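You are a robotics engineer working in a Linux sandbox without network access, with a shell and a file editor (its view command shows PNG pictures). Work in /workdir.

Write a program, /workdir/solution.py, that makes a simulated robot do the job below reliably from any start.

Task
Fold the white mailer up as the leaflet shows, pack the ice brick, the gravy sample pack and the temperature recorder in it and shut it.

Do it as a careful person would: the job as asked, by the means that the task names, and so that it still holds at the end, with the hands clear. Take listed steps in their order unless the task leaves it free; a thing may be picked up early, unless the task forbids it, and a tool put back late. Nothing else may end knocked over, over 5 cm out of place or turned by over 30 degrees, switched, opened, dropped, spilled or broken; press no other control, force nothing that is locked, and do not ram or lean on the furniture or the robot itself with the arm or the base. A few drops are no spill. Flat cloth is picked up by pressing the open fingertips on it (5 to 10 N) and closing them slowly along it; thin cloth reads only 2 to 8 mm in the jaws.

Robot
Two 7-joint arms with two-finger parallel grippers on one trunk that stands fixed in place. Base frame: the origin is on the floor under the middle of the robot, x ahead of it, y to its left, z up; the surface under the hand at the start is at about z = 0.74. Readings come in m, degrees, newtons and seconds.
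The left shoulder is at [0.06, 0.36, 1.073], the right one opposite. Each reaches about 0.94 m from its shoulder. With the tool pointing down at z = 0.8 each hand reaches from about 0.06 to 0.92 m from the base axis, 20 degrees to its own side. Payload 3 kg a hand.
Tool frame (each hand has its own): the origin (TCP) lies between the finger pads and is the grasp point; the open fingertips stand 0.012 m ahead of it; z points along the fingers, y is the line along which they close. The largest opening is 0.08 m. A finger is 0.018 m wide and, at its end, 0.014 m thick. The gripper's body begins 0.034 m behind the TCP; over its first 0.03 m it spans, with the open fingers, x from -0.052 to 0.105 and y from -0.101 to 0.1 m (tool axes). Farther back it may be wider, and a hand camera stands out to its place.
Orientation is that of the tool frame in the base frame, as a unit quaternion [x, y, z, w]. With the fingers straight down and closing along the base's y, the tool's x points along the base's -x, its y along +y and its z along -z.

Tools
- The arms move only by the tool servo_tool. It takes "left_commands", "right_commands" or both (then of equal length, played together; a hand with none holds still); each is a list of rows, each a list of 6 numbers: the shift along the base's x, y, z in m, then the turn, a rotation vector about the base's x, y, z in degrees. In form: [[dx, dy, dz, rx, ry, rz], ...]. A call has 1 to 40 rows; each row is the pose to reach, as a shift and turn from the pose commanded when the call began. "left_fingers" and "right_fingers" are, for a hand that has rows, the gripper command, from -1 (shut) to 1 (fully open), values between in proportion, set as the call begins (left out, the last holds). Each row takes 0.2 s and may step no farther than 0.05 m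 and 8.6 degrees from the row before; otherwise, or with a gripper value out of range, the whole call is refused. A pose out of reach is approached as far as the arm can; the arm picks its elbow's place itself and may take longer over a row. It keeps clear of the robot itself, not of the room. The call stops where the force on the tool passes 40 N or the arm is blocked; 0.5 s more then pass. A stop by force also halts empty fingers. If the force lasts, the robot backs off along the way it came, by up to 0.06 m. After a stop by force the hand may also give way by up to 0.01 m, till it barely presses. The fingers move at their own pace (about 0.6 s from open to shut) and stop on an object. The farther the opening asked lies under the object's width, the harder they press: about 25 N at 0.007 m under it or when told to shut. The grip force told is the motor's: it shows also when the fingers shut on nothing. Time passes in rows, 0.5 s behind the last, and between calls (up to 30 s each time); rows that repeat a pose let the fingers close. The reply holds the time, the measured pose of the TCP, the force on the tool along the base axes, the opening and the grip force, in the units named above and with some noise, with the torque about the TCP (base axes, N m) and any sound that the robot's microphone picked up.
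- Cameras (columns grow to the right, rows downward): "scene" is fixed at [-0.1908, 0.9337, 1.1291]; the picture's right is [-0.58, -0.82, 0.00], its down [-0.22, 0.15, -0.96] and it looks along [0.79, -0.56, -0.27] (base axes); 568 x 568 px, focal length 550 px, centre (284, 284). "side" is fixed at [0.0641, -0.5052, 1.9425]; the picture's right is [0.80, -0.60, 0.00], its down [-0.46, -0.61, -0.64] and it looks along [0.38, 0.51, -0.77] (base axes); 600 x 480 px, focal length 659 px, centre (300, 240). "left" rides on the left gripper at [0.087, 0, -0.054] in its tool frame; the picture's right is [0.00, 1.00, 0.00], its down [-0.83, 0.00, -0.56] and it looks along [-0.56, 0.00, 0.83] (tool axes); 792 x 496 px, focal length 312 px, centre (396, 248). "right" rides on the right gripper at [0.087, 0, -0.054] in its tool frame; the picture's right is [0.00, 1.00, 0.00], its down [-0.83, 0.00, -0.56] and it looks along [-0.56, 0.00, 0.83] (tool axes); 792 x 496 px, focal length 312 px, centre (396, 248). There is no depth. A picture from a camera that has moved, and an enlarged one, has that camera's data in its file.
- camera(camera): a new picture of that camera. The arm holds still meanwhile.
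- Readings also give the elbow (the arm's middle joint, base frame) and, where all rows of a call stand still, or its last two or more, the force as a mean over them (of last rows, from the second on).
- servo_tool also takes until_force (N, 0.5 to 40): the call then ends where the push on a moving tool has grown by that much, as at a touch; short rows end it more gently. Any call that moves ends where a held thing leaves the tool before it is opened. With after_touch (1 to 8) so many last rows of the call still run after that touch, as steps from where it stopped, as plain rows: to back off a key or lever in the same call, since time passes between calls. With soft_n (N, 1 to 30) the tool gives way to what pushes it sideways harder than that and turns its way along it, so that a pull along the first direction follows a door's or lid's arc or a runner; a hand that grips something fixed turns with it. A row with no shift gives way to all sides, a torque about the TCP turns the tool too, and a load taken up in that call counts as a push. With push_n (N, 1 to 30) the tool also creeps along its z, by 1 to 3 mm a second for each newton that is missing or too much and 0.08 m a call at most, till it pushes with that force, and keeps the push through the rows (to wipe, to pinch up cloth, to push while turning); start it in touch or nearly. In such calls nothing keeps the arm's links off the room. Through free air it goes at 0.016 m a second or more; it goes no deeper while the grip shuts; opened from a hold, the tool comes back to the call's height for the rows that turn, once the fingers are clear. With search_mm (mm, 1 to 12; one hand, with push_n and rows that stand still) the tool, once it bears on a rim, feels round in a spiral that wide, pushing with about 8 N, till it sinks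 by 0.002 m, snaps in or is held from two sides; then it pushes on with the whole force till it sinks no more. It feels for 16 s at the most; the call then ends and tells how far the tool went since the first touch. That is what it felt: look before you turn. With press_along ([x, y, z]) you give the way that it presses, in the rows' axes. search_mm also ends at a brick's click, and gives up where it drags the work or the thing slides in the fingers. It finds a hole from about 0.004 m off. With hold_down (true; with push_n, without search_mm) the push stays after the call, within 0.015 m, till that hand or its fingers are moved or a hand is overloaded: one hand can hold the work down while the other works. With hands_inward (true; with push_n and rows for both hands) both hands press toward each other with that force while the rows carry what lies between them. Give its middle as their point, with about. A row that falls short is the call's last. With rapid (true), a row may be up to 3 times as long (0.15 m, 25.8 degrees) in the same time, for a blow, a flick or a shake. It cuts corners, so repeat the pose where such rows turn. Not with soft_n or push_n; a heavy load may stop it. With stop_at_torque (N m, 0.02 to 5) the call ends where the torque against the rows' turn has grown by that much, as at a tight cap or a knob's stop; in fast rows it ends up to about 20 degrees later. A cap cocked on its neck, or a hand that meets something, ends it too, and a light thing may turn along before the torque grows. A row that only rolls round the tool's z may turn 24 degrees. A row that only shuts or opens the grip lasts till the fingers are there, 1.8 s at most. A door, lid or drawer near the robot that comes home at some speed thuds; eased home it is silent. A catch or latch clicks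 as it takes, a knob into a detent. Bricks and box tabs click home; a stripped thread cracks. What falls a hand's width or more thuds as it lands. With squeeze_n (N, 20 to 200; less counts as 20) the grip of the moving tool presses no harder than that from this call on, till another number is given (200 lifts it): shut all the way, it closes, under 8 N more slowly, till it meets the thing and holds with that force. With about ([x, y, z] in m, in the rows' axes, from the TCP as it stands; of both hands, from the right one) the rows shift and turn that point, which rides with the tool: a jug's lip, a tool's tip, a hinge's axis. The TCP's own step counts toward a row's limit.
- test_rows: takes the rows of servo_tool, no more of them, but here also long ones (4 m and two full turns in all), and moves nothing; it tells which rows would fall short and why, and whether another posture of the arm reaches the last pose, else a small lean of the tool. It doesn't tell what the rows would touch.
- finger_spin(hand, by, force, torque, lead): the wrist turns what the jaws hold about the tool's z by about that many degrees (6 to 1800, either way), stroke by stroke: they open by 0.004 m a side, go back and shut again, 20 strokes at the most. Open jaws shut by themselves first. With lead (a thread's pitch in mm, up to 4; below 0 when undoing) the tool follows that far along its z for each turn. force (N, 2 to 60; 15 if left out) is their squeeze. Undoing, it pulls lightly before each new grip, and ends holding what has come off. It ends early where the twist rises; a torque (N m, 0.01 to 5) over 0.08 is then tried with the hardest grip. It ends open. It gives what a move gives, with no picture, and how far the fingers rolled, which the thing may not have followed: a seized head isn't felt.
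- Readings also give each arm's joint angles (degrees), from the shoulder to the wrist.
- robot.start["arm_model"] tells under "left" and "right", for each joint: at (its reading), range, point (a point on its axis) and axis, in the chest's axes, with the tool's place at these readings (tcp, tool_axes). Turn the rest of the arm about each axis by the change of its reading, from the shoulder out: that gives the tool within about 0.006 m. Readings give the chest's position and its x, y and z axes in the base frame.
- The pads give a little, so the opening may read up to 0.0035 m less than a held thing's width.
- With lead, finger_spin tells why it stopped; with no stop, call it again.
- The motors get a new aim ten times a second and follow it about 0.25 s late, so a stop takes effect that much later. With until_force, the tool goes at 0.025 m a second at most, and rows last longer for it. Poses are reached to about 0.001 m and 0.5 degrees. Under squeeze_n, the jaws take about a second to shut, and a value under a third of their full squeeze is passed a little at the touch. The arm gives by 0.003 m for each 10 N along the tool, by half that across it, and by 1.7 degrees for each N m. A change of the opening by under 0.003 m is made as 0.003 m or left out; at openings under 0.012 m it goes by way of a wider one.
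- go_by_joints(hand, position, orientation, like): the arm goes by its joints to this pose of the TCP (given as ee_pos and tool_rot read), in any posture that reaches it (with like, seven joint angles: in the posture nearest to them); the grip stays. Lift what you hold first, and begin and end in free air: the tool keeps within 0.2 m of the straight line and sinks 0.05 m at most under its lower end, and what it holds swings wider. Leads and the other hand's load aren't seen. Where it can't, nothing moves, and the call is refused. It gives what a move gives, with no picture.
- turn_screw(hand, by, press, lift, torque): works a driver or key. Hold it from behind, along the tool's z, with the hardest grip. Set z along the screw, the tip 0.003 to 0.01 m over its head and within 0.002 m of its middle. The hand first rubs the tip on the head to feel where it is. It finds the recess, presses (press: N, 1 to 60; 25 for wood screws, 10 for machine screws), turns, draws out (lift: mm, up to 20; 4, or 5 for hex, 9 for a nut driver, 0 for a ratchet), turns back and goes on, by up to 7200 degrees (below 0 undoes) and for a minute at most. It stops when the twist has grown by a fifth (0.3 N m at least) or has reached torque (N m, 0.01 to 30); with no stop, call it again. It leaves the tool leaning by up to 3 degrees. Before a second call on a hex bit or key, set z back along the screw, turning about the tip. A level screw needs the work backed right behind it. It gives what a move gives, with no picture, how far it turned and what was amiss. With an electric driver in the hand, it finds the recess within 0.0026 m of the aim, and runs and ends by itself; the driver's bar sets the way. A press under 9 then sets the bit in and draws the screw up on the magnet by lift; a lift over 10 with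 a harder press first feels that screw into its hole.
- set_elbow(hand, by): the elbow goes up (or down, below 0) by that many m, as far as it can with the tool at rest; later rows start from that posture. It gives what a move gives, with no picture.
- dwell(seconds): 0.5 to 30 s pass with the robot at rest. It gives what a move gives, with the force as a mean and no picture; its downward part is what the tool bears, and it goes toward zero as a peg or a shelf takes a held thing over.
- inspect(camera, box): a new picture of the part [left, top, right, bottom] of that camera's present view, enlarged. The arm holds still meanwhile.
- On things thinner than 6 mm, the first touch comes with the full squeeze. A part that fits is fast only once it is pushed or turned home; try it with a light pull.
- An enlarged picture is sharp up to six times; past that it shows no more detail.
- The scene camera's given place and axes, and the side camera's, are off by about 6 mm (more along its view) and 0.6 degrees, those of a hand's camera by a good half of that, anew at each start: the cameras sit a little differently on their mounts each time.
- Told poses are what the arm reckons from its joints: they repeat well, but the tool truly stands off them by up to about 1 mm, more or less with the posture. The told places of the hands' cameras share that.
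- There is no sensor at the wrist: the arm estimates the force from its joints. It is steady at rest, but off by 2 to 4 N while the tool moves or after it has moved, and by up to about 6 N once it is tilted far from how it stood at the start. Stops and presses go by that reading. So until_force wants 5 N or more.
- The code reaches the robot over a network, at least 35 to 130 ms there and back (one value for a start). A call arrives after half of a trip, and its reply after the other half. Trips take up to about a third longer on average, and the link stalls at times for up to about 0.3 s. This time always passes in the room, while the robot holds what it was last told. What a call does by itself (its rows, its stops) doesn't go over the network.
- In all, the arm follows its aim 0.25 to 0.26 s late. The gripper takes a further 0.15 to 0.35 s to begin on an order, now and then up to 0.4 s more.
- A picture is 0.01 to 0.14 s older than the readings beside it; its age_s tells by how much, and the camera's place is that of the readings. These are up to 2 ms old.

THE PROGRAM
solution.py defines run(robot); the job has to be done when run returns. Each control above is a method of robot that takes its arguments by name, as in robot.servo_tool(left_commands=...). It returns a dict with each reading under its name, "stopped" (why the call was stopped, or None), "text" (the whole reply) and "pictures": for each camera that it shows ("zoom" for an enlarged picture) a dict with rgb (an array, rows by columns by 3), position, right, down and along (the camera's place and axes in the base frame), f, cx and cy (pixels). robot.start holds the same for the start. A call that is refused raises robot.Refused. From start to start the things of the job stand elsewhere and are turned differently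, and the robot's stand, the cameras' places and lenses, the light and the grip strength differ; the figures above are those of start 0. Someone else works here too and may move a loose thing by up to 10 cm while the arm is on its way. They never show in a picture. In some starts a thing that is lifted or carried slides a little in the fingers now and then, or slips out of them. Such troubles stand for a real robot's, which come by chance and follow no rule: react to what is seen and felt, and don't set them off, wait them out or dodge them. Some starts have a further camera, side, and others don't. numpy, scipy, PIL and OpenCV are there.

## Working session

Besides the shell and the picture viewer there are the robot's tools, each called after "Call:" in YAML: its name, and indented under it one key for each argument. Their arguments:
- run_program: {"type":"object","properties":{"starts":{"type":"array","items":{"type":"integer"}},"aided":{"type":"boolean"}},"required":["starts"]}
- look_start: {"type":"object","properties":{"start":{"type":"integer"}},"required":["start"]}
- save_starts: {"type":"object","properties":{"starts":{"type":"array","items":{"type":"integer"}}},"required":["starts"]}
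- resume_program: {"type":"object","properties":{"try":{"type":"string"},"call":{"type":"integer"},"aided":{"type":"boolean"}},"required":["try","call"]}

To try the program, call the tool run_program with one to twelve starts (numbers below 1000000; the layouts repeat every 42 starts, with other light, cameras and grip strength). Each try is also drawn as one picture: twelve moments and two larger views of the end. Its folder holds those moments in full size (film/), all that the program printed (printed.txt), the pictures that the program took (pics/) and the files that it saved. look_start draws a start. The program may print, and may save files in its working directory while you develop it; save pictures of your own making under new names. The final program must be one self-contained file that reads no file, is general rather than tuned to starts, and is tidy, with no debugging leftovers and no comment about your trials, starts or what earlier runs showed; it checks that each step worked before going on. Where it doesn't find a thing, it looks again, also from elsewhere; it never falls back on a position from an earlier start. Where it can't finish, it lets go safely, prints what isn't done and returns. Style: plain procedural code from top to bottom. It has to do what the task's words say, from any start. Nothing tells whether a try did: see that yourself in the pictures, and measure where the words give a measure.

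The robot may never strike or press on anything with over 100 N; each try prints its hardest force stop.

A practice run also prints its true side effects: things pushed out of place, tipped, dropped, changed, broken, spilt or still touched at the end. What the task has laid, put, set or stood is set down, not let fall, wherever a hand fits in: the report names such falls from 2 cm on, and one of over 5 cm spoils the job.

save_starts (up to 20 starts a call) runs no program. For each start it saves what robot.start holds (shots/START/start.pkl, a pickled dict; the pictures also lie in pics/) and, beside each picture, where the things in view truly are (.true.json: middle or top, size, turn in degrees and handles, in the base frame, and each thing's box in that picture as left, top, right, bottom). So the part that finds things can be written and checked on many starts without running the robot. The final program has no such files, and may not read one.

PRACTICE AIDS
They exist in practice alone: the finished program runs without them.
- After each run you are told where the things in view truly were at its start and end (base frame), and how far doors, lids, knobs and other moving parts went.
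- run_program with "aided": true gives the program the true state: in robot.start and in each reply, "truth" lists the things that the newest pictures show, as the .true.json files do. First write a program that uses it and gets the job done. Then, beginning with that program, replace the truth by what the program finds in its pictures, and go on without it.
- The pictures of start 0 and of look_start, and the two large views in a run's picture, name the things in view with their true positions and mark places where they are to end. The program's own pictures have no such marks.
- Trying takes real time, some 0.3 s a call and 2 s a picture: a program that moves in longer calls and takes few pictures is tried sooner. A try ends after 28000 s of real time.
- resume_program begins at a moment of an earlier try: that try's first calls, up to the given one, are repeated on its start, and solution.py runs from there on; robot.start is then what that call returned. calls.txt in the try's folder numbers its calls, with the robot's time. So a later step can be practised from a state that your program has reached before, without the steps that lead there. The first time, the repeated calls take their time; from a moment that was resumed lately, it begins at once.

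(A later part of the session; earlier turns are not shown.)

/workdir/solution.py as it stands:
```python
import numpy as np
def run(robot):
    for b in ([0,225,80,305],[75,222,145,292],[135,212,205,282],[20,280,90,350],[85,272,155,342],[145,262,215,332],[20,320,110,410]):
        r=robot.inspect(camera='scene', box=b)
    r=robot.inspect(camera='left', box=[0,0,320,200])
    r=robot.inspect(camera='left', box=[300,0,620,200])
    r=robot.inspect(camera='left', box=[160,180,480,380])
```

View /workdir/pics/leaf.png

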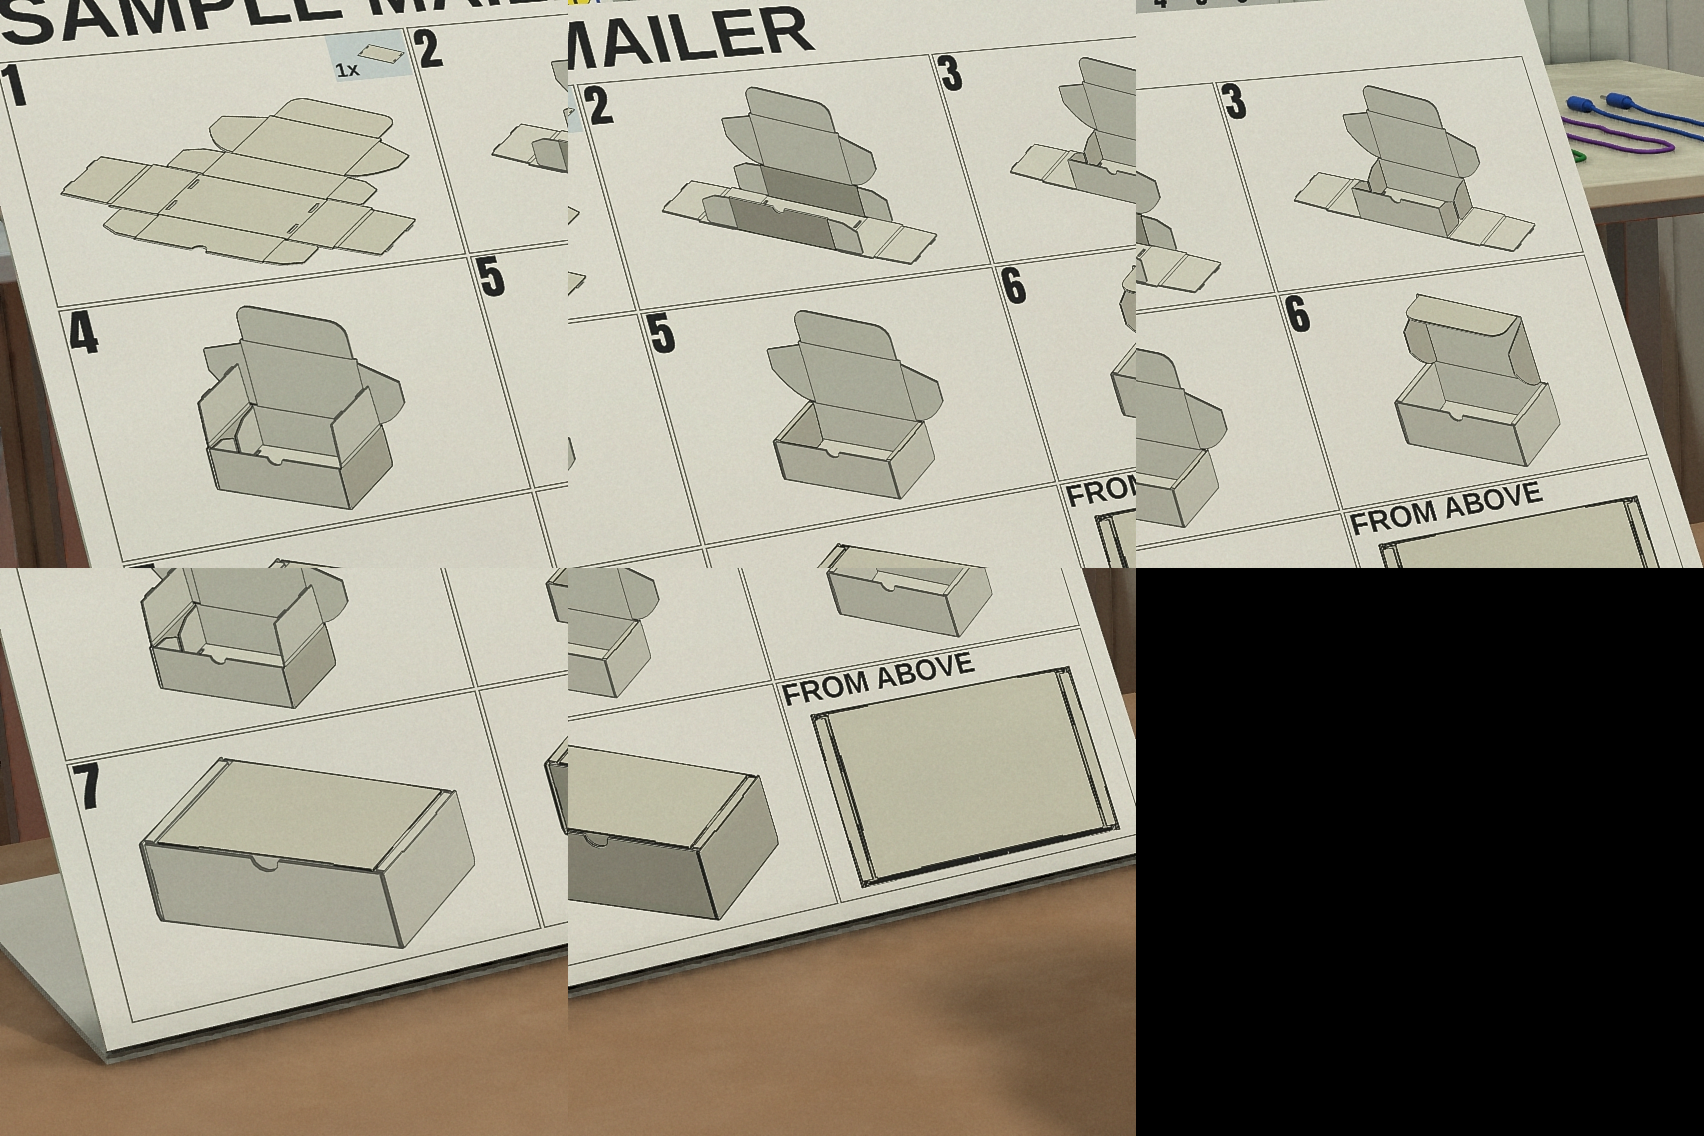

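```bash
cd /workdir; cat > summ.py <<'EOF'
import json,glob,pickle,numpy as np,sys,os
for s in sorted(int(x) for x in os.listdir('shots')):
    T={}
    for f in glob.glob(f'shots/{s}/pics/*.true.json'):
        for t in json.load(open(f))['things']: T[t['name']]=t
    st=pickle.load(open(f'shots/{s}/start.pkl','rb'))
    m=T['white mailer']
    o=f"{s} M{m['centre']} {m['size']} y{m['yaw']} "
    for n in T:
        if not n.startswith('white'):
            t=T[n]; o+=f"| {n[:3]} {t['centre'][:2]} {t['size']} {t['yaw']:.0f} "
    print(o, len(st['pictures']))
EOF
python3 summ.py
python3 - <<'EOF'
from PIL import Image
W=Image.new('RGB',(396*4,248*5))
for i in range(20):
    W.paste(Image.open(f'/workdir/shots/{i}/pics/000_left.png').resize((396,248)),((i%4)*396,(i//4)*248))
W.save('/workdir/pics/all_left.png')
EOF
```

```text
0 M[0.456, 0.249, 0.741] [0.196, 0.118, 0.003] y-90.0 | ice [0.724, -0.153] [0.109, 0.052, 0.017] 23 | gra [0.674, -0.015] [0.085, 0.052, 0.017] -146 | tem [0.45, -0.114] [0.072, 0.036, 0.016] -122  4
1 M[0.435, 0.2, 0.741] [0.196, 0.118, 0.003] y-102.0 | ice [0.402, -0.209] [0.109, 0.052, 0.017] -109 | gra [0.566, -0.284] [0.085, 0.052, 0.017] 21 | tem [0.577, -0.107] [0.072, 0.036, 0.016] -46  4
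2 M[0.548, 0.176, 0.741] [0.196, 0.118, 0.003] y-122.0 | ice [0.575, -0.138] [0.109, 0.052, 0.017] 76 | gra [0.445, -0.204] [0.085, 0.052, 0.017] 70 | tem [0.67, -0.254] [0.072, 0.036, 0.016] -46  4
3 M[0.541, 0.143, 0.741] [0.196, 0.118, 0.003] y-26.0 | ice [0.419, -0.265] [0.109, 0.052, 0.017] 35 | gra [0.68, -0.27] [0.085, 0.052, 0.017] -150 | tem [0.562, -0.197] [0.072, 0.036, 0.016] 64  4
4 M[0.382, 0.284, 0.741] [0.196, 0.118, 0.003] y-72.0 | ice [0.665, -0.132] [0.109, 0.052, 0.017] 112 | gra [0.471, -0.058] [0.085, 0.052, 0.017] 14 | tem [0.328, -0.091] [0.072, 0.036, 0.016] 66  4
5 M[0.47, 0.168, 0.741] [0.196, 0.118, 0.003] y-79.0 | ice [0.391, -0.245] [0.109, 0.052, 0.017] 51 | gra [0.512, -0.143] [0.085, 0.052, 0.017] 165 | tem [0.649, -0.168] [0.072, 0.036, 0.016] 138  4
6 M[0.548, 0.261, 0.741] [0.196, 0.118, 0.003] y-130.0 | ice [0.489, -0.002] [0.109, 0.052, 0.017] 37 | gra [0.466, -0.153] [0.085, 0.052, 0.017] 33 | tem [0.707, -0.08] [0.072, 0.036, 0.016] 12  4
7 M[0.543, 0.179, 0.741] [0.196, 0.118, 0.003] y172.0 | ice [0.464, -0.238] [0.109, 0.052, 0.017] -20 | gra [0.641, -0.199] [0.085, 0.052, 0.017] 37 | tem [0.754, -0.03] [0.072, 0.036, 0.016] -61  4
8 M[0.508, 0.188, 0.741] [0.196, 0.118, 0.003] y-62.0 | ice [0.442, -0.203] [0.109, 0.052, 0.017] -98 | gra [0.568, -0.113] [0.085, 0.052, 0.017] 99 | tem [0.416, -0.053] [0.072, 0.036, 0.016] 66  4
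9 M[0.588, 0.178, 0.741] [0.196, 0.118, 0.003] y-137.0 | ice [0.463, -0.301] [0.109, 0.052, 0.017] -46 | gra [0.546, -0.176] [0.085, 0.052, 0.017] 0 | tem [0.638, -0.132] [0.072, 0.036, 0.016] -98  4
10 M[0.626, 0.175, 0.741] [0.196, 0.118, 0.003] y-52.0 | ice [0.56, -0.026] [0.109, 0.052, 0.017] 167 | gra [0.547, -0.136] [0.085, 0.052, 0.017] 18 | tem [0.837, -0.057] [0.072, 0.036, 0.016] 33  4
11 M[0.537, 0.253, 0.741] [0.196, 0.118, 0.003] y-96.0 | ice [0.465, -0.156] [0.109, 0.052, 0.017] -47 | gra [0.397, 0.034] [0.085, 0.052, 0.017] 104 | tem [0.639, -0.116] [0.072, 0.036, 0.016] -93  4
12 M[0.608, 0.291, 0.741] [0.196, 0.118, 0.003] y-19.0 | ice [0.527, -0.123] [0.109, 0.052, 0.017] 42 | gra [0.632, 0.064] [0.085, 0.052, 0.017] 117 | tem [0.743, 0.052] [0.072, 0.036, 0.016] 27  4
13 M[0.509, 0.205, 0.741] [0.196, 0.118, 0.003] y-91.0 | ice [0.441, -0.219] [0.109, 0.052, 0.017] 154 | gra [0.604, -0.243] [0.085, 0.052, 0.017] 106 | tem [0.697, -0.028] [0.072, 0.036, 0.016] -155  4
14 M[0.574, 0.244, 0.741] [0.196, 0.118, 0.003] y19.0 | ice [0.367, -0.027] [0.109, 0.052, 0.017] -167 | gra [0.491, 0.004] [0.085, 0.052, 0.017] 164 | tem [0.655, 0.025] [0.072, 0.036, 0.016] 20  4
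15 M[0.535, 0.204, 0.741] [0.196, 0.118, 0.003] y-102.0 | ice [0.819, -0.145] [0.109, 0.052, 0.017] -64 | gra [0.634, -0.209] [0.085, 0.052, 0.017] -178 | tem [0.493, -0.128] [0.072, 0.036, 0.016] -150  4
16 M[0.473, 0.165, 0.741] [0.196, 0.118, 0.003] y-113.0 | ice [0.36, -0.176] [0.109, 0.052, 0.017] -118 | gra [0.526, -0.186] [0.085, 0.052, 0.017] 18 | tem [0.501, -0.056] [0.072, 0.036, 0.016] 27  4
17 M[0.561, 0.145, 0.741] [0.196, 0.118, 0.003] y-100.0 | ice [0.391, -0.159] [0.109, 0.052, 0.017] 107 | gra [0.539, -0.188] [0.085, 0.052, 0.017] 69 | tem [0.7, -0.154] [0.072, 0.036, 0.016] -15  4
18 M[0.48, 0.222, 0.741] [0.196, 0.118, 0.003] y-74.0 | ice [0.464, -0.1] [0.109, 0.052, 0.017] -51 | gra [0.716, -0.084] [0.085, 0.052, 0.017] 43 | tem [0.583, -0.294] [0.072, 0.036, 0.016] 127  4
19 M[0.529, 0.244, 0.741] [0.196, 0.118, 0.003] y-113.0 | ice [0.462, -0.179] [0.109, 0.052, 0.017] -150 | gra [0.595, -0.152] [0.085, 0.052, 0.017] -38 | tem [0.778, -0.071] [0.072, 0.036, 0.016] -161  4
```

View /workdir/pics/all_left.png

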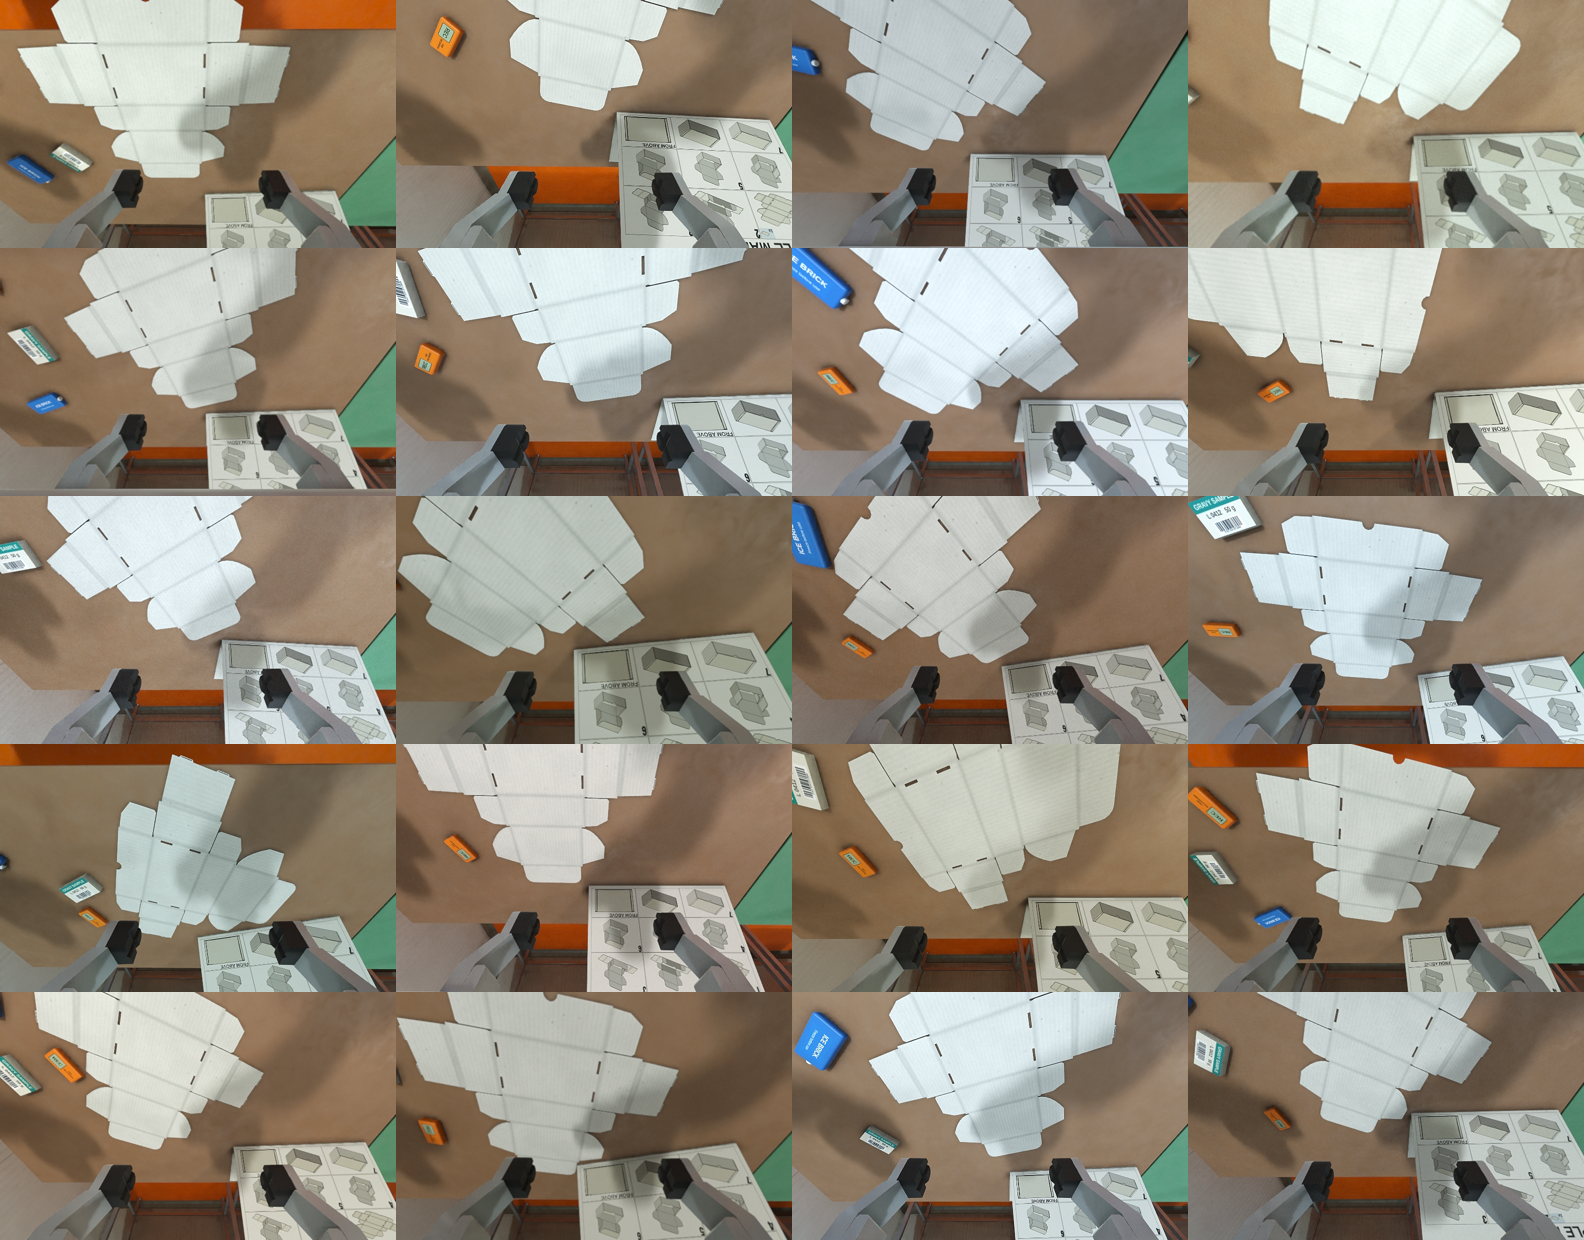

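```bash
cd /workdir; mkdir -p dev; cat > dev/base.py <<'EOF'
import numpy as np
from scipy.spatial.transform import Rotation as Rot, Slerp
DOWN=Rot.from_quat([0,1,0,0])
class Bot:
    def __init__(s,robot):
        s.r=robot; s.last=robot.start
        s.p={h:np.array(robot.start[h+'_ee_pos'],float) for h in('left','right')}
        s.R={h:Rot.from_quat(robot.start[h+'_tool_rot']) for h in('left','right')}
    def sync(s,h):
        s.p[h]=np.array(s.last[h+'_ee_pos'],float); s.R[h]=Rot.from_quat(s.last[h+'_tool_rot'])
    def go(s,h,p=None,R=None,step=0.04,rstep=8,fingers=None,**kw):
        p=s.p[h] if p is None else np.array(p,float); R=s.R[h] if R is None else R
        while True:
            d=p-s.p[h]; rv=(R*s.R[h].inv()).as_rotvec(degrees=True)
            n=max(1,int(np.ceil(np.linalg.norm(d)/step)),int(np.ceil(np.linalg.norm(rv)/rstep)))
            m=min(n,40)
            rows=[[*(d*(i+1)/n),*(rv*(i+1)/n)] for i in range(m)]
            a={h+'_commands':[[float(x) for x in r] for r in rows]}
            if fingers is not None: a[h+'_fingers']=fingers
            s.last=s.r.servo_tool(**a,**kw)
            if s.last['stopped']:
                print('stopped',s.last['stopped']); s.sync(h); break
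            s.p[h]=s.p[h]+d*m/n; s.R[h]=Rot.from_rotvec(rv*m/n,degrees=True)*s.R[h]
            if m==n: break
        return s.last
EOF
cat dev/base.py > solution.py; cat >> solution.py <<'EOF'
def run(robot):
    b=Bot(robot)
    # camera straight down: tool tilted about y
    tilt=Rot.from_euler('y',34.2,degrees=True)*DOWN
    r=b.go('left',[0.50,0.25,1.05],tilt); print(r['text']); print(r.keys(), r['pictures'].keys())
    r=robot.camera(camera='left'); print(r['text'])
    print({k:v for k,v in r['pictures']['left'].items() if k!='rgb'})
    for box in ([130,60,396,226],[396,60,662,226],[130,200,396,366],[396,200,662,366]):
        robot.inspect(camera='left',box=box)
    b.go('left',[0.40,0.40,0.90],DOWN)
    robot.inspect(camera='scene',box=[200,150,400,350])
    b.go('left',None,Rot.from_euler('z',-35,degrees=True)*DOWN)
    robot.inspect(camera='scene',box=[200,150,400,350])
    b.go('left',None,Rot.from_euler('z',55,degrees=True)*DOWN)
    robot.inspect(camera='scene',box=[200,150,400,350])
    b.go('left',None,None,fingers=-1)
    b.go('left',None,None,fingers=-1)
    b.go('left',None,Rot.from_euler('z',-35,degrees=True)*DOWN)
    robot.inspect(camera='scene',box=[200,150,400,350])
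    robot.camera(camera='left')
EOF
```

```text
(no output)
```

Call:
run_program:
  starts: [0]

```text
start 0: the program ran to its end; ended at 14 s after 17 calls; force stops 0; side effects: none; picture: runs/003_start0/film.png
truly, at the start (base frame, m): white mailer middle [0.456, 0.249, 0.741], turned -90.0 degrees; ice brick middle [0.724, -0.153, 0.748], turned 23.0 degrees; white mailer inside top [0.46, 0.249, 0.743], turned -90.0 degrees; gravy sample pack middle [0.674, -0.015, 0.748], turned -146.0 degrees; temperature recorder middle [0.45, -0.114, 0.748], turned -122.0 degrees; white mailer left outer wall middle [0.455, 0.382, 0.741], turned to -0.0 degrees (shut 90.0, open 0.0); white mailer left wall top middle [0.455, 0.42, 0.741], turned to 0.0 degrees (shut 90.0, open 0.0); white mailer left front ear middle [0.363, 0.37, 0.741], turned to -0.0 degrees (shut 90.0, open 0.0); white mailer left back ear middle [0.547, 0.37, 0.741], turned to 0.0 degrees (shut 90.0, open 0.0); white mailer front wall middle [0.362, 0.248, 0.741], turned to -0.0 degrees (shut 90.0, open 0.0); white mailer left inner wall middle [0.455, 0.457, 0.741], turned to 0.0 degrees (shut 90.0, open 0.0); white mailer back wall middle [0.549, 0.249, 0.741], turned to -0.0 degrees (shut 90.0, open 0.0); white mailer left lid wing middle [0.641, 0.362, 0.741], turned to 0.0 degrees (shut 90.0, open 0.0); white mailer right inner wall middle [0.457, 0.041, 0.741], turned to 0.0 degrees (shut 90.0, open 0.0); white mailer lid middle [0.641, 0.249, 0.741], turned to -0.0 degrees (shut 90.0, open 0.0); white mailer right outer wall middle [0.456, 0.116, 0.741], turned to -0.0 degrees (shut 90.0, open 0.0)
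truly, at the end (base frame, m): white mailer middle [0.456, 0.249, 0.741], turned -90.0 degrees; ice brick middle [0.724, -0.153, 0.748], turned 23.0 degrees; white mailer inside top [0.46, 0.249, 0.743], turned -90.0 degrees; gravy sample pack middle [0.674, -0.015, 0.748], turned -146.0 degrees; temperature recorder middle [0.45, -0.114, 0.748], turned -122.0 degrees; white mailer left front ear middle [0.363, 0.37, 0.741], turned to -0.0 degrees (shut 90.0, open 0.0); white mailer left outer wall middle [0.455, 0.382, 0.741], turned to -0.0 degrees (shut 90.0, open 0.0); white mailer left wall top middle [0.455, 0.42, 0.741], turned to 0.0 degrees (shut 90.0, open 0.0); white mailer left inner wall middle [0.455, 0.457, 0.741], turned to 0.0 degrees (shut 90.0, open 0.0); white mailer left back ear middle [0.547, 0.37, 0.741], turned to 0.0 degrees (shut 90.0, open 0.0); white mailer front wall middle [0.362, 0.248, 0.741], turned to -0.0 degrees (shut 90.0, open 0.0); white mailer back wall middle [0.549, 0.249, 0.741], turned to -0.0 degrees (shut 90.0, open 0.0); white mailer left lid wing middle [0.641, 0.362, 0.741], turned to 0.0 degrees (shut 90.0, open 0.0); white mailer right front ear middle [0.364, 0.127, 0.741], turned to -0.0 degrees (shut 90.0, open 0.0); white mailer right inner wall middle [0.457, 0.041, 0.741], turned to 0.0 degrees (shut 90.0, open 0.0); white mailer lid middle [0.641, 0.249, 0.741], turned to -0.0 degrees (shut 90.0, open 0.0)
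truly, parts that move: white mailer left outer wall turns from 90 (shut) to 0 (open) degrees: -0 at the start, -0 to -0 on the way, -0 at the end; white mailer left wall top turns from 90 (shut) to 0 (open) degrees: 0 at the start, 0 to 0 on the way, 0 at the end; white mailer left front ear turns from 90 (shut) to 0 (open) degrees: -0 at the start, -0 to -0 on the way, -0 at the end; white mailer left back ear turns from 90 (shut) to 0 (open) degrees: 0 at the start, 0 to 0 on the way, 0 at the end; white mailer front wall turns from 90 (shut) to 0 (open) degrees: -0 at the start, -0 to -0 on the way, -0 at the end; white mailer left inner wall turns from 90 (shut) to 0 (open) degrees: 0 at the start, 0 to 0 on the way, 0 at the end; white mailer back wall turns from 90 (shut) to 0 (open) degrees: -0 at the start, -0 to -0 on the way, -0 at the end; white mailer left lid wing turns from 90 (shut) to 0 (open) degrees: 0 at the start, 0 to 0 on the way, 0 at the end
time_s: 1.7
left_ee_pos: [0.4997, 0.2506, 1.0508]
left_tool_rot: [0.002, 0.956, 0.001, -0.292]
left_contact_force: [0.5, -1.7, -1.8]
left_wrist_torque: [0.05, 0.23, -0.06]
left_finger_gap: 0.0801
left_grip_force: 0.0
left_joint angles: [3.6, 6.0, 7.8, 112.2, 5.5, 95.2, 10.2]
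left_elbow: [0.1731, 0.3421, 1.3791]
right_ee_pos: [0.5198, -0.1198, 1.0105]
right_tool_rot: [0.0, 1.0, -0.001, 0.001]
right_contact_force: [-0.8, -0.7, 0.6]
right_wrist_torque: [0.12, -0.12, 0.16]
right_finger_gap: 0.0801
right_grip_force: 0.0
right_joint angles: [22.2, -0.8, 5.3, 129.0, 0.0, 51.7, 27.6]
right_elbow: [0.1288, -0.3239, 1.39]
left joints allow a turn about the tool's z of: [220.0, -110.0]
chest position: [-0.0001, 0.0, 1.073]
chest axes: [[1.0, -0.0001, 0.0001], [0.0001, 1.0, 0.0], [-0.0001, 0.0, 1.0]]
dict_keys(['stopped', 'text', 'time_s', 'left_ee_pos', 'left_tool_rot', 'left_contact_force', 'left_wrist_torque', 'left_finger_gap', 'left_grip_force', 'left_joint angles', 'left_elbow', 'right_ee_pos', 'right_tool_rot', 'right_contact_force', 'right_wrist_torque', 'right_finger_gap', 'right_grip_force', 'right_joint angles', 'right_elbow', "left joints allow a turn about the tool's z of", 'chest position', 'chest axes', 'pictures']) dict_keys([])
taken
{'position': array([0.4576, 0.2506, 1.1433]), 'right': array([ 3.6e-03,  1.0e+00, -3.0e-04]), 'down': array([ 1.    , -0.0036,  0.0051]), 'along': array([ 5.1e-03, -3.0e-04, -1.0e+00]), 'f': 311.7, 'cx': 396.0, 'cy': 248.0, 'age_s': 0.074}
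```

```bash
cd /workdir; ls runs/003_start0/pics | grep png; cat > dev/mont.py <<'EOF'
import sys
from PIL import Image
def mont(files,out,cols=2,w=None):
    ims=[Image.open(f).convert('RGB') for f in files]
    if w: ims=[i.resize((w,int(i.height*w/i.width)),Image.LANCZOS) for i in ims]
    W=max(i.width for i in ims);H=max(i.height for i in ims)
    rows=(len(ims)+cols-1)//cols
    M=Image.new('RGB',(W*cols,H*rows))
    for k,i in enumerate(ims): M.paste(i,((k%cols)*W,(k//cols)*H))
    M.save(out)
if __name__=='__main__':
    mont(sys.argv[4:],sys.argv[1],int(sys.argv[2]),int(sys.argv[3]) or None)
EOF
P=runs/003_start0/pics; python3 dev/mont.py pics/a.png 2 0 $(ls $P/*zoom.png | head -4);  python3 dev/mont.py pics/b.png 2 0 $(ls $P/*zoom.png | tail -4)
```

```text
000_left.png
000_right.png
000_scene.png
000_side.png
002_left.png
003_zoom.png
004_zoom.png
005_zoom.png
006_zoom.png
008_zoom.png
011_zoom.png
013_zoom.png
018_zoom.png
019_left.png
```

View /workdir/pics/a.png

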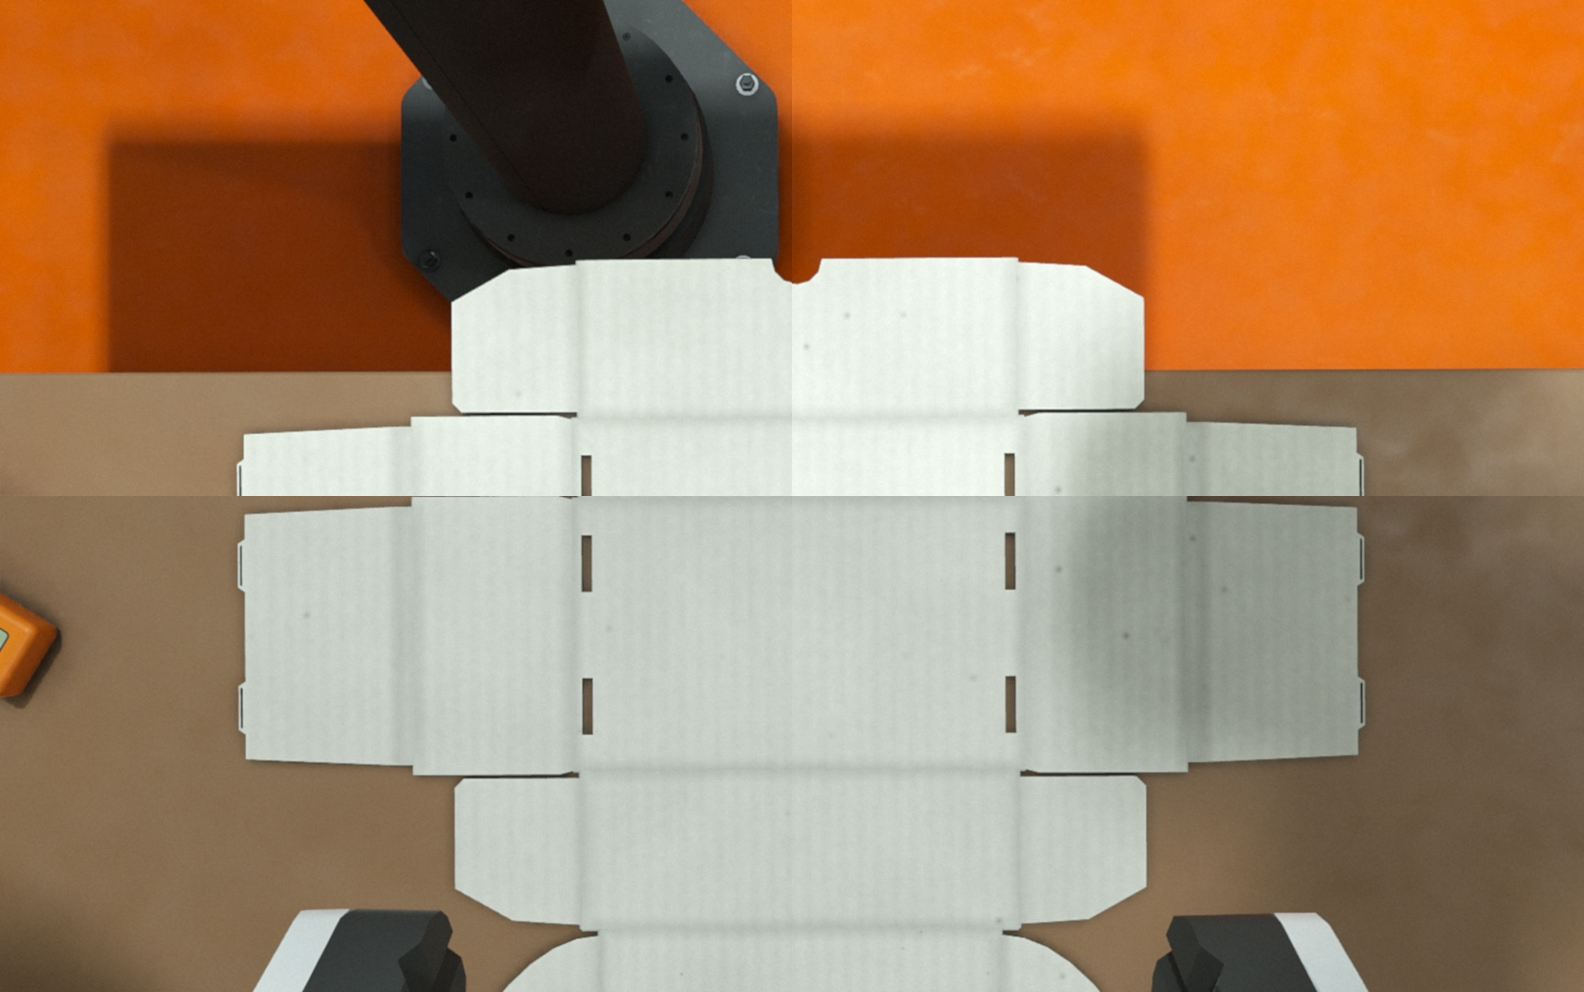

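View /workdir/pics/b.png

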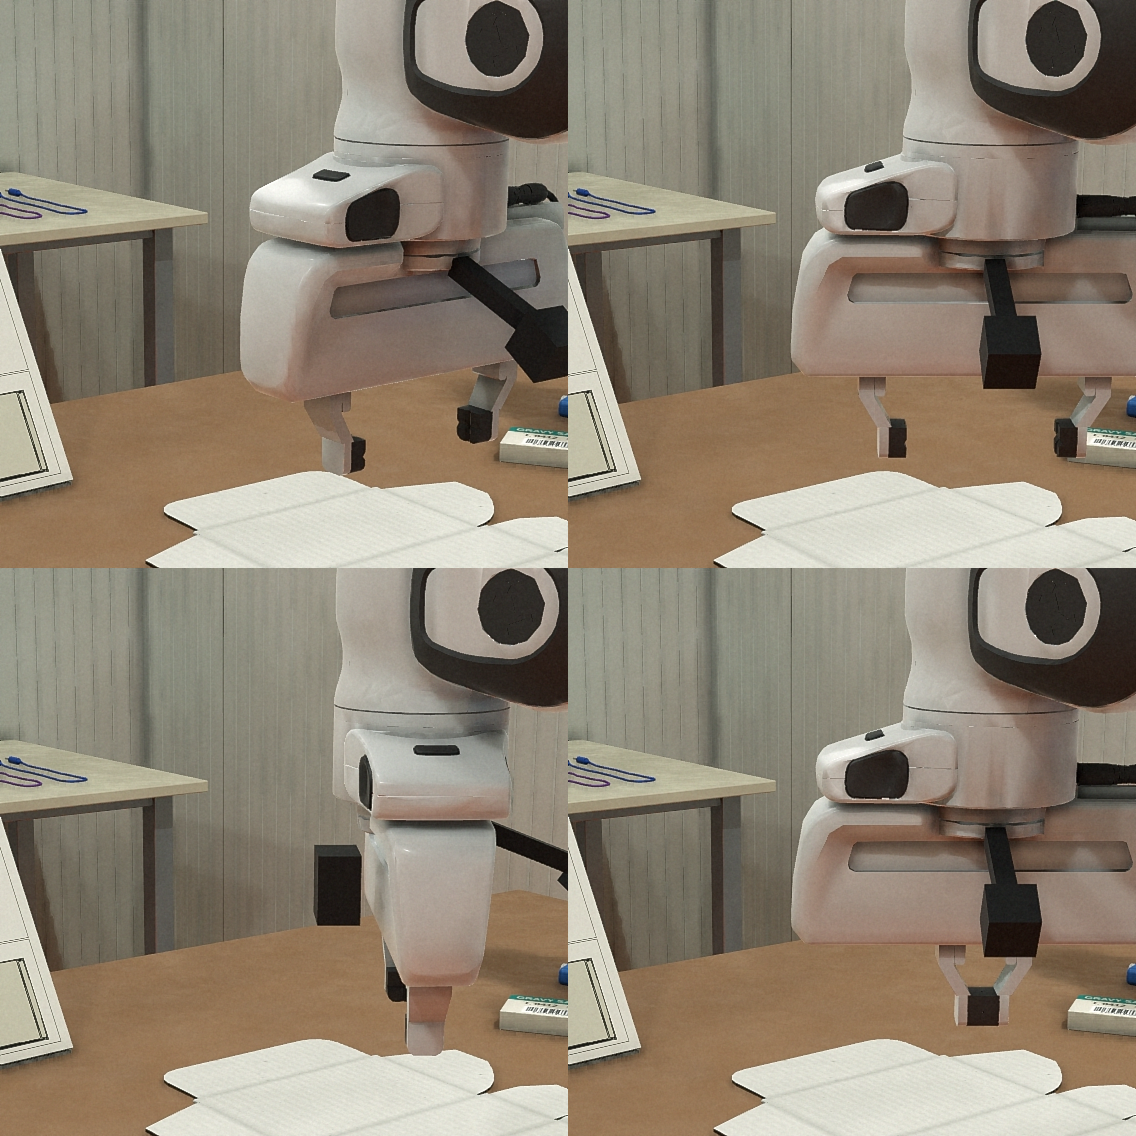

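```bash
cd /workdir; cat > dev/geom0.py <<'EOF'
import json,glob,os,numpy as np
acc={}
for s in os.listdir('shots'):
    T={}
    for f in glob.glob(f'shots/{s}/pics/*.true.json'):
        for t in json.load(open(f))['things']: T[t['name']]=t
    m=T['white mailer']; c=np.array(m['centre'][:2])
    # yaw from pivots
    ax=None
    for n,t in T.items():
        if n.endswith('lid') : ax=t
    th=np.radians(m['yaw']+90)
    if ax: 
        d=np.array(ax['centre'][:2])-c; th=np.arctan2(d[1],d[0])
    R=np.array([[np.cos(th),np.sin(th)],[-np.sin(th),np.cos(th)]])
    for n,t in T.items():
        if 'pivot' in t:
            h=t.get('handles',[[np.nan]*3])[0]
            acc.setdefault(n,[]).append([*(R@(np.array(t['pivot'][:2])-c)),*(R@(np.array(t['centre'][:2])-c)),*(R@(np.array(h[:2])-c)),t['pivot'][2],t['shut_open'][0]/1000])
for n in sorted(acc): print(n,len(acc[n]),np.round(np.mean(acc[n],0)*1000,1))
EOF
python3 dev/geom0.py; python3 -c "import mujoco" ; pip list 2>/dev/null; which gcc g++ cc
```

```text
white mailer back wall 20 [ 58.9   0.   93.6   0.    nan   nan 741.   90. ]
white mailer front wall 18 [-5.89e+01 -1.00e-01 -9.33e+01 -1.00e-01       nan       nan  7.41e+02
  9.00e+01]
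white mailer left back ear 20 [ 94.3  94.8  92.  121.2  88.2 141.9 741.   90. ]
white mailer left front ear 15 [-94.3  94.7 -92.3 121.3 -88.3 141.7 741.   90. ]
white mailer left inner wall 13 [-2.000e-01  1.738e+02 -2.000e-01  2.081e+02 -1.000e-01  2.343e+02
  7.410e+02  9.000e+01]
white mailer left lid wing 13 [183.7  87.  185.7 112.6 197.2 138.8 741.   90. ]
white mailer left outer wall 19 [-1.00e-01  9.83e+01 -1.00e-01  1.33e+02       nan       nan  7.41e+02
  9.00e+01]
white mailer left wall top 19 [ 0.000e+00  1.673e+02 -1.000e-01  1.707e+02        nan        nan
  7.410e+02  9.000e+01]
white mailer lid 16 [127.9   0.  185.4  -0.    nan   nan 741.   90. ]
white mailer right back ear 15 [  94.3  -95.    92.  -121.4   88.3 -141.8  741.    90. ]
white mailer right front ear 10 [ -94.2  -95.2  -92.3 -121.5  -88.  -142.1  741.    90. ]
white mailer right inner wall 8 [ 1.000e-01 -1.741e+02  3.000e-01 -2.083e+02  1.000e-01 -2.345e+02
  7.410e+02  9.000e+01]
white mailer right lid wing 7 [ 183.6  -87.2  185.6 -113.1  197.1 -139.3  741.    90. ]
white mailer right outer wall 15 [-1.00e-01 -9.83e+01 -2.00e-01 -1.33e+02       nan       nan  7.41e+02
  9.00e+01]
white mailer right wall top 7 [   0.  -167.5    0.  -170.8    nan    nan  741.    90. ]
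white mailer tuck flap 5 [ 2.427e+02 -1.000e-01  2.738e+02  0.000e+00  2.969e+02  3.000e-01
  7.410e+02  9.000e+01]which: no gcc in (/usr/local/sbin:/usr/local/bin:/usr/sbin:/usr/bin:/sbin:/bin)
which: no g++ in (/usr/local/sbin:/usr/local/bin:/usr/sbin:/usr/bin:/sbin:/bin)
which: no cc in (/usr/local/sbin:/usr/local/bin:/usr/sbin:/usr/bin:/sbin:/bin)
```

```bash
cd /workdir; cat > dev/rect0.py <<'EOF'
import json,numpy as np,cv2
from PIL import Image
def load(f):
    c=json.load(open(f.replace('.png','.json'))); c['rgb']=np.array(Image.open(f).convert('RGB')); return c
def proj(c,P):
    d=P-np.array(c['position']); z=d@np.array(c['along'])
    return np.stack([c['cx']+c['f']*(d@np.array(c['right']))/z, c['cy']+c['f']*(d@np.array(c['down']))/z],-1)
if __name__=='__main__':
    res=0.0004
    X,Y=np.meshgrid(np.arange(-0.14,0.32,res),np.arange(-0.02,0.26,res))
    P=np.stack([X+0.456,Y+0.2487,0*X+0.7416],-1)
    out=np.zeros(X.shape+(3,),np.uint8)
    for f in ['000_left','002_left','004_zoom','006_zoom']:
        c=load(f'runs/003_start0/pics/{f}.png'); uv=proj(c,P).astype(np.float32)-0.5
        im=cv2.remap(c['rgb'],uv[...,0],uv[...,1],cv2.INTER_CUBIC)
        ok=(uv[...,0]>2)&(uv[...,0]<789)&(uv[...,1]>2)&(uv[...,1]<493)
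        if f!='000_left': ok&=X<0.14
        out[ok]=im[ok]
    for x in range(-140,320,20):
        u=int(round((x/1000+0.14)/res)); cv2.line(out,(u,0),(u,out.shape[0]),(0,0,255),1); cv2.putText(out,str(x),(u+2,12),0,0.4,(255,0,0),1)
    for y in range(0,260,20):
        u=int(round((y/1000+0.02)/res)); cv2.line(out,(0,u),(out.shape[1],u),(0,0,255),1); cv2.putText(out,str(y),(2,u-2),0,0.4,(0,0,0),1)
    Image.fromarray(out).save('pics/a.png')
EOF
python3 dev/rect0.py
```

```text
(no output)
```

View /workdir/pics/a.png

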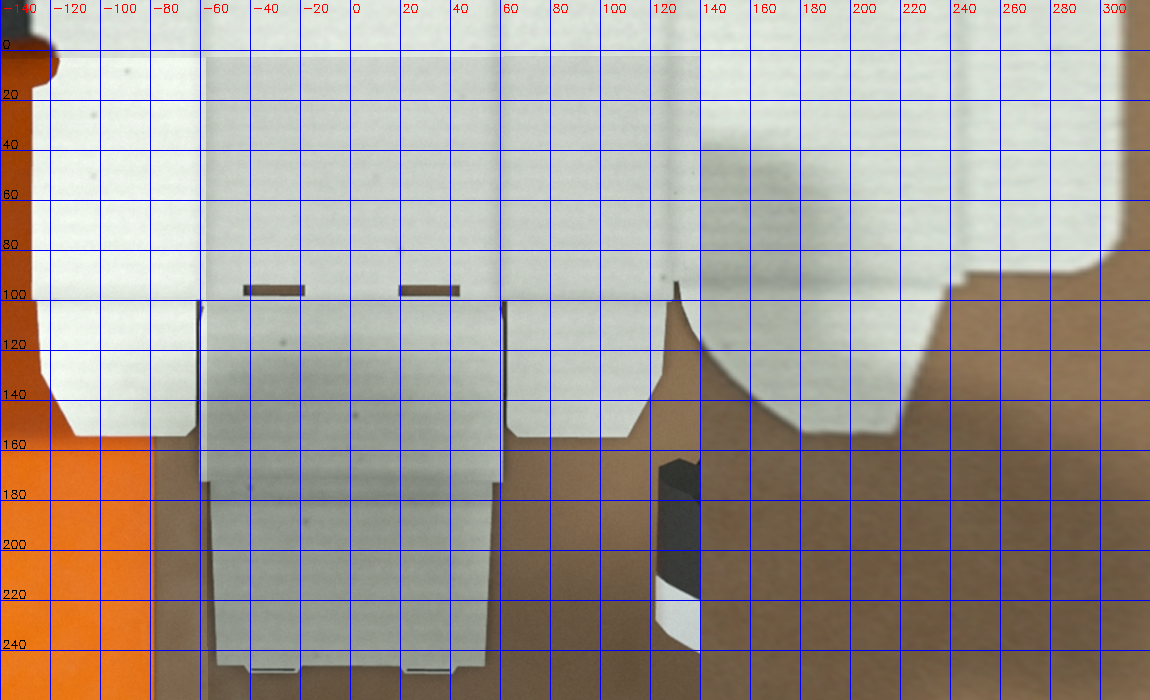

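```bash
cd /workdir
cat > dev/base.py <<'EOF'
import numpy as np
from scipy.spatial.transform import Rotation as Rot, Slerp
np.set_printoptions(precision=4,suppress=True,linewidth=200)
DOWN=Rot.from_quat([0,1,0,0])
H=('left','right')
def rx(a): return Rot.from_euler('x',a,degrees=True)
def ry(a): return Rot.from_euler('y',a,degrees=True)
def rz(a): return Rot.from_euler('z',a,degrees=True)
def V(*a): return np.array(a,float)
SHORT={'left outer wall':'Lo','left wall top':'Lt','left inner wall':'Li','right outer wall':'Ro','right wall top':'Rt','right inner wall':'Ri','front wall':'F','back wall':'B','lid':'lid','tuck flap':'tuck','left front ear':'LFe','left back ear':'LBe','right front ear':'RFe','right back ear':'RBe','left lid wing':'Lw','right lid wing':'Rw'}
class Bot:
    def __init__(s,robot):
        s.r=robot; s.last=robot.start; s.p={}; s.R={}; s.T={}
        for h in H: s.sync(h)
    def sync(s,h):
        s.p[h]=np.array(s.last[h+'_ee_pos'],float); s.R[h]=Rot.from_quat(s.last[h+'_tool_rot'])
    def path(s,step=0.04,rstep=8,lf=None,rf=None,hold=0,**kw):
        ways={h:kw.pop(h) for h in H if h in kw}
        N=max(len(w) for w in ways.values())
        cur={h:(s.p[h],s.R[h]) for h in ways}; seq={h:[] for h in ways}
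        for k in range(N):
            nxt={}
            for h,w in ways.items():
                p,R=w[min(k,len(w)-1)]
                nxt[h]=(cur[h][0] if p is None else np.array(p,float),cur[h][1] if R is None else R)
            n=1
            for h in ways:
                n=max(n,int(np.ceil(np.linalg.norm(nxt[h][0]-cur[h][0])/step-1e-6)),int(np.ceil(np.degrees((nxt[h][1]*cur[h][1].inv()).magnitude())/rstep-1e-6)))
            for h in ways:
                rv=(nxt[h][1]*cur[h][1].inv()).as_rotvec()
                for i in range(1,n+1): seq[h].append((cur[h][0]+(nxt[h][0]-cur[h][0])*i/n,Rot.from_rotvec(rv*i/n)*cur[h][1]))
            cur=nxt
        for h in ways: seq[h]+= [seq[h][-1]]*hold
        M=len(seq[h])
        for a in range(0,M,40):
            args=dict(kw)
            for h in ways:
                args[h+'_commands']=[[float(x) for x in (*(p-s.p[h]),*(R*s.R[h].inv()).as_rotvec(degrees=True))] for p,R in seq[h][a:a+40]]
            if lf is not None: args['left_fingers']=lf
            if rf is not None: args['right_fingers']=rf
            s.last=s.r.servo_tool(**args)
            if s.last['stopped']:
                print('  stopped:',s.last['stopped'])
                for h in ways: s.sync(h)
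                break
            for h in ways: s.p[h],s.R[h]=seq[h][a:a+40][-1]
        return s.last
    def go(s,h,p=None,R=None,f=None,**kw):
        return s.path(**{h:[(p,R)],h[0]+'f':f},**kw)
    def st(s,h):
        L=s.last
        return f"{h[0]} p{np.round(np.array(L[h+'_ee_pos'])*1000,1)} e{np.round((np.array(L[h+'_ee_pos'])-s.p[h])*1000,1)} F{np.array(L[h+'_contact_force'])} g{L[h+'_finger_gap']*1000:.1f}"
    def truth(s,tag='',cam='side',box=None):
        r=s.r.camera(camera=cam) if box is None else s.r.inspect(camera=cam,box=box)
        o=''
        for t in r.get('truth',[]):
            n=t['name'].replace('white mailer ','')
            s.T[n]=t
            if n in SHORT: o+=f" {SHORT[n]}={t['now']:.0f}"
            if n=='white mailer': o=f" M{t['centre']} th{t['yaw']+90:.0f} tilt{t['tilt']}"+o
        print(f"[{tag}]",o)
        return r
EOF
cat dev/base.py > solution.py; cat >> solution.py <<'EOF'
def run(robot):
    b=Bot(robot)
    C=V(0.456,0.249,0.74)
    # right hand holds the base
    b.path(right=[(C+V(0.02,-0.06,0.08),rz(90)*DOWN)],left=[(C+V(0,0.262,0.08),rz(-90)*DOWN)],lf=-1,rf=-1)
    b.path(right=[(C+V(0.02,-0.06,0.02),None)],left=[(C+V(0,0.262,0.02),None)])
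    for h in H:
        b.go(h,b.p[h]-V(0,0,0.02),until_force=6,step=0.002); print(b.st(h))
        b.last=robot.dwell(seconds=0.5); print(b.st(h))
    print(b.last['text'])
    b.go('right',b.p['right']-V(0,0,0.003)); print(b.st('right'))
    b.go('left',V(*b.p['left'][:2],0.7523)); print(b.st('left'))
    box=[220,300,420,440]
    b.truth('start','scene',box)
    y0=b.p['left'][1]
    for k in range(5):
        b.go('left',b.p['left']+V(0,-0.003,0),hold=2); print(b.st('left'))
    b.truth('pushed','scene',box)
    for k in range(3):
        b.go('left',b.p['left']+V(0,-0.001,0.005),step=0.002); print(b.st('left'))
        b.truth('lift','scene',box)
EOF
```

```text
(no output)
```

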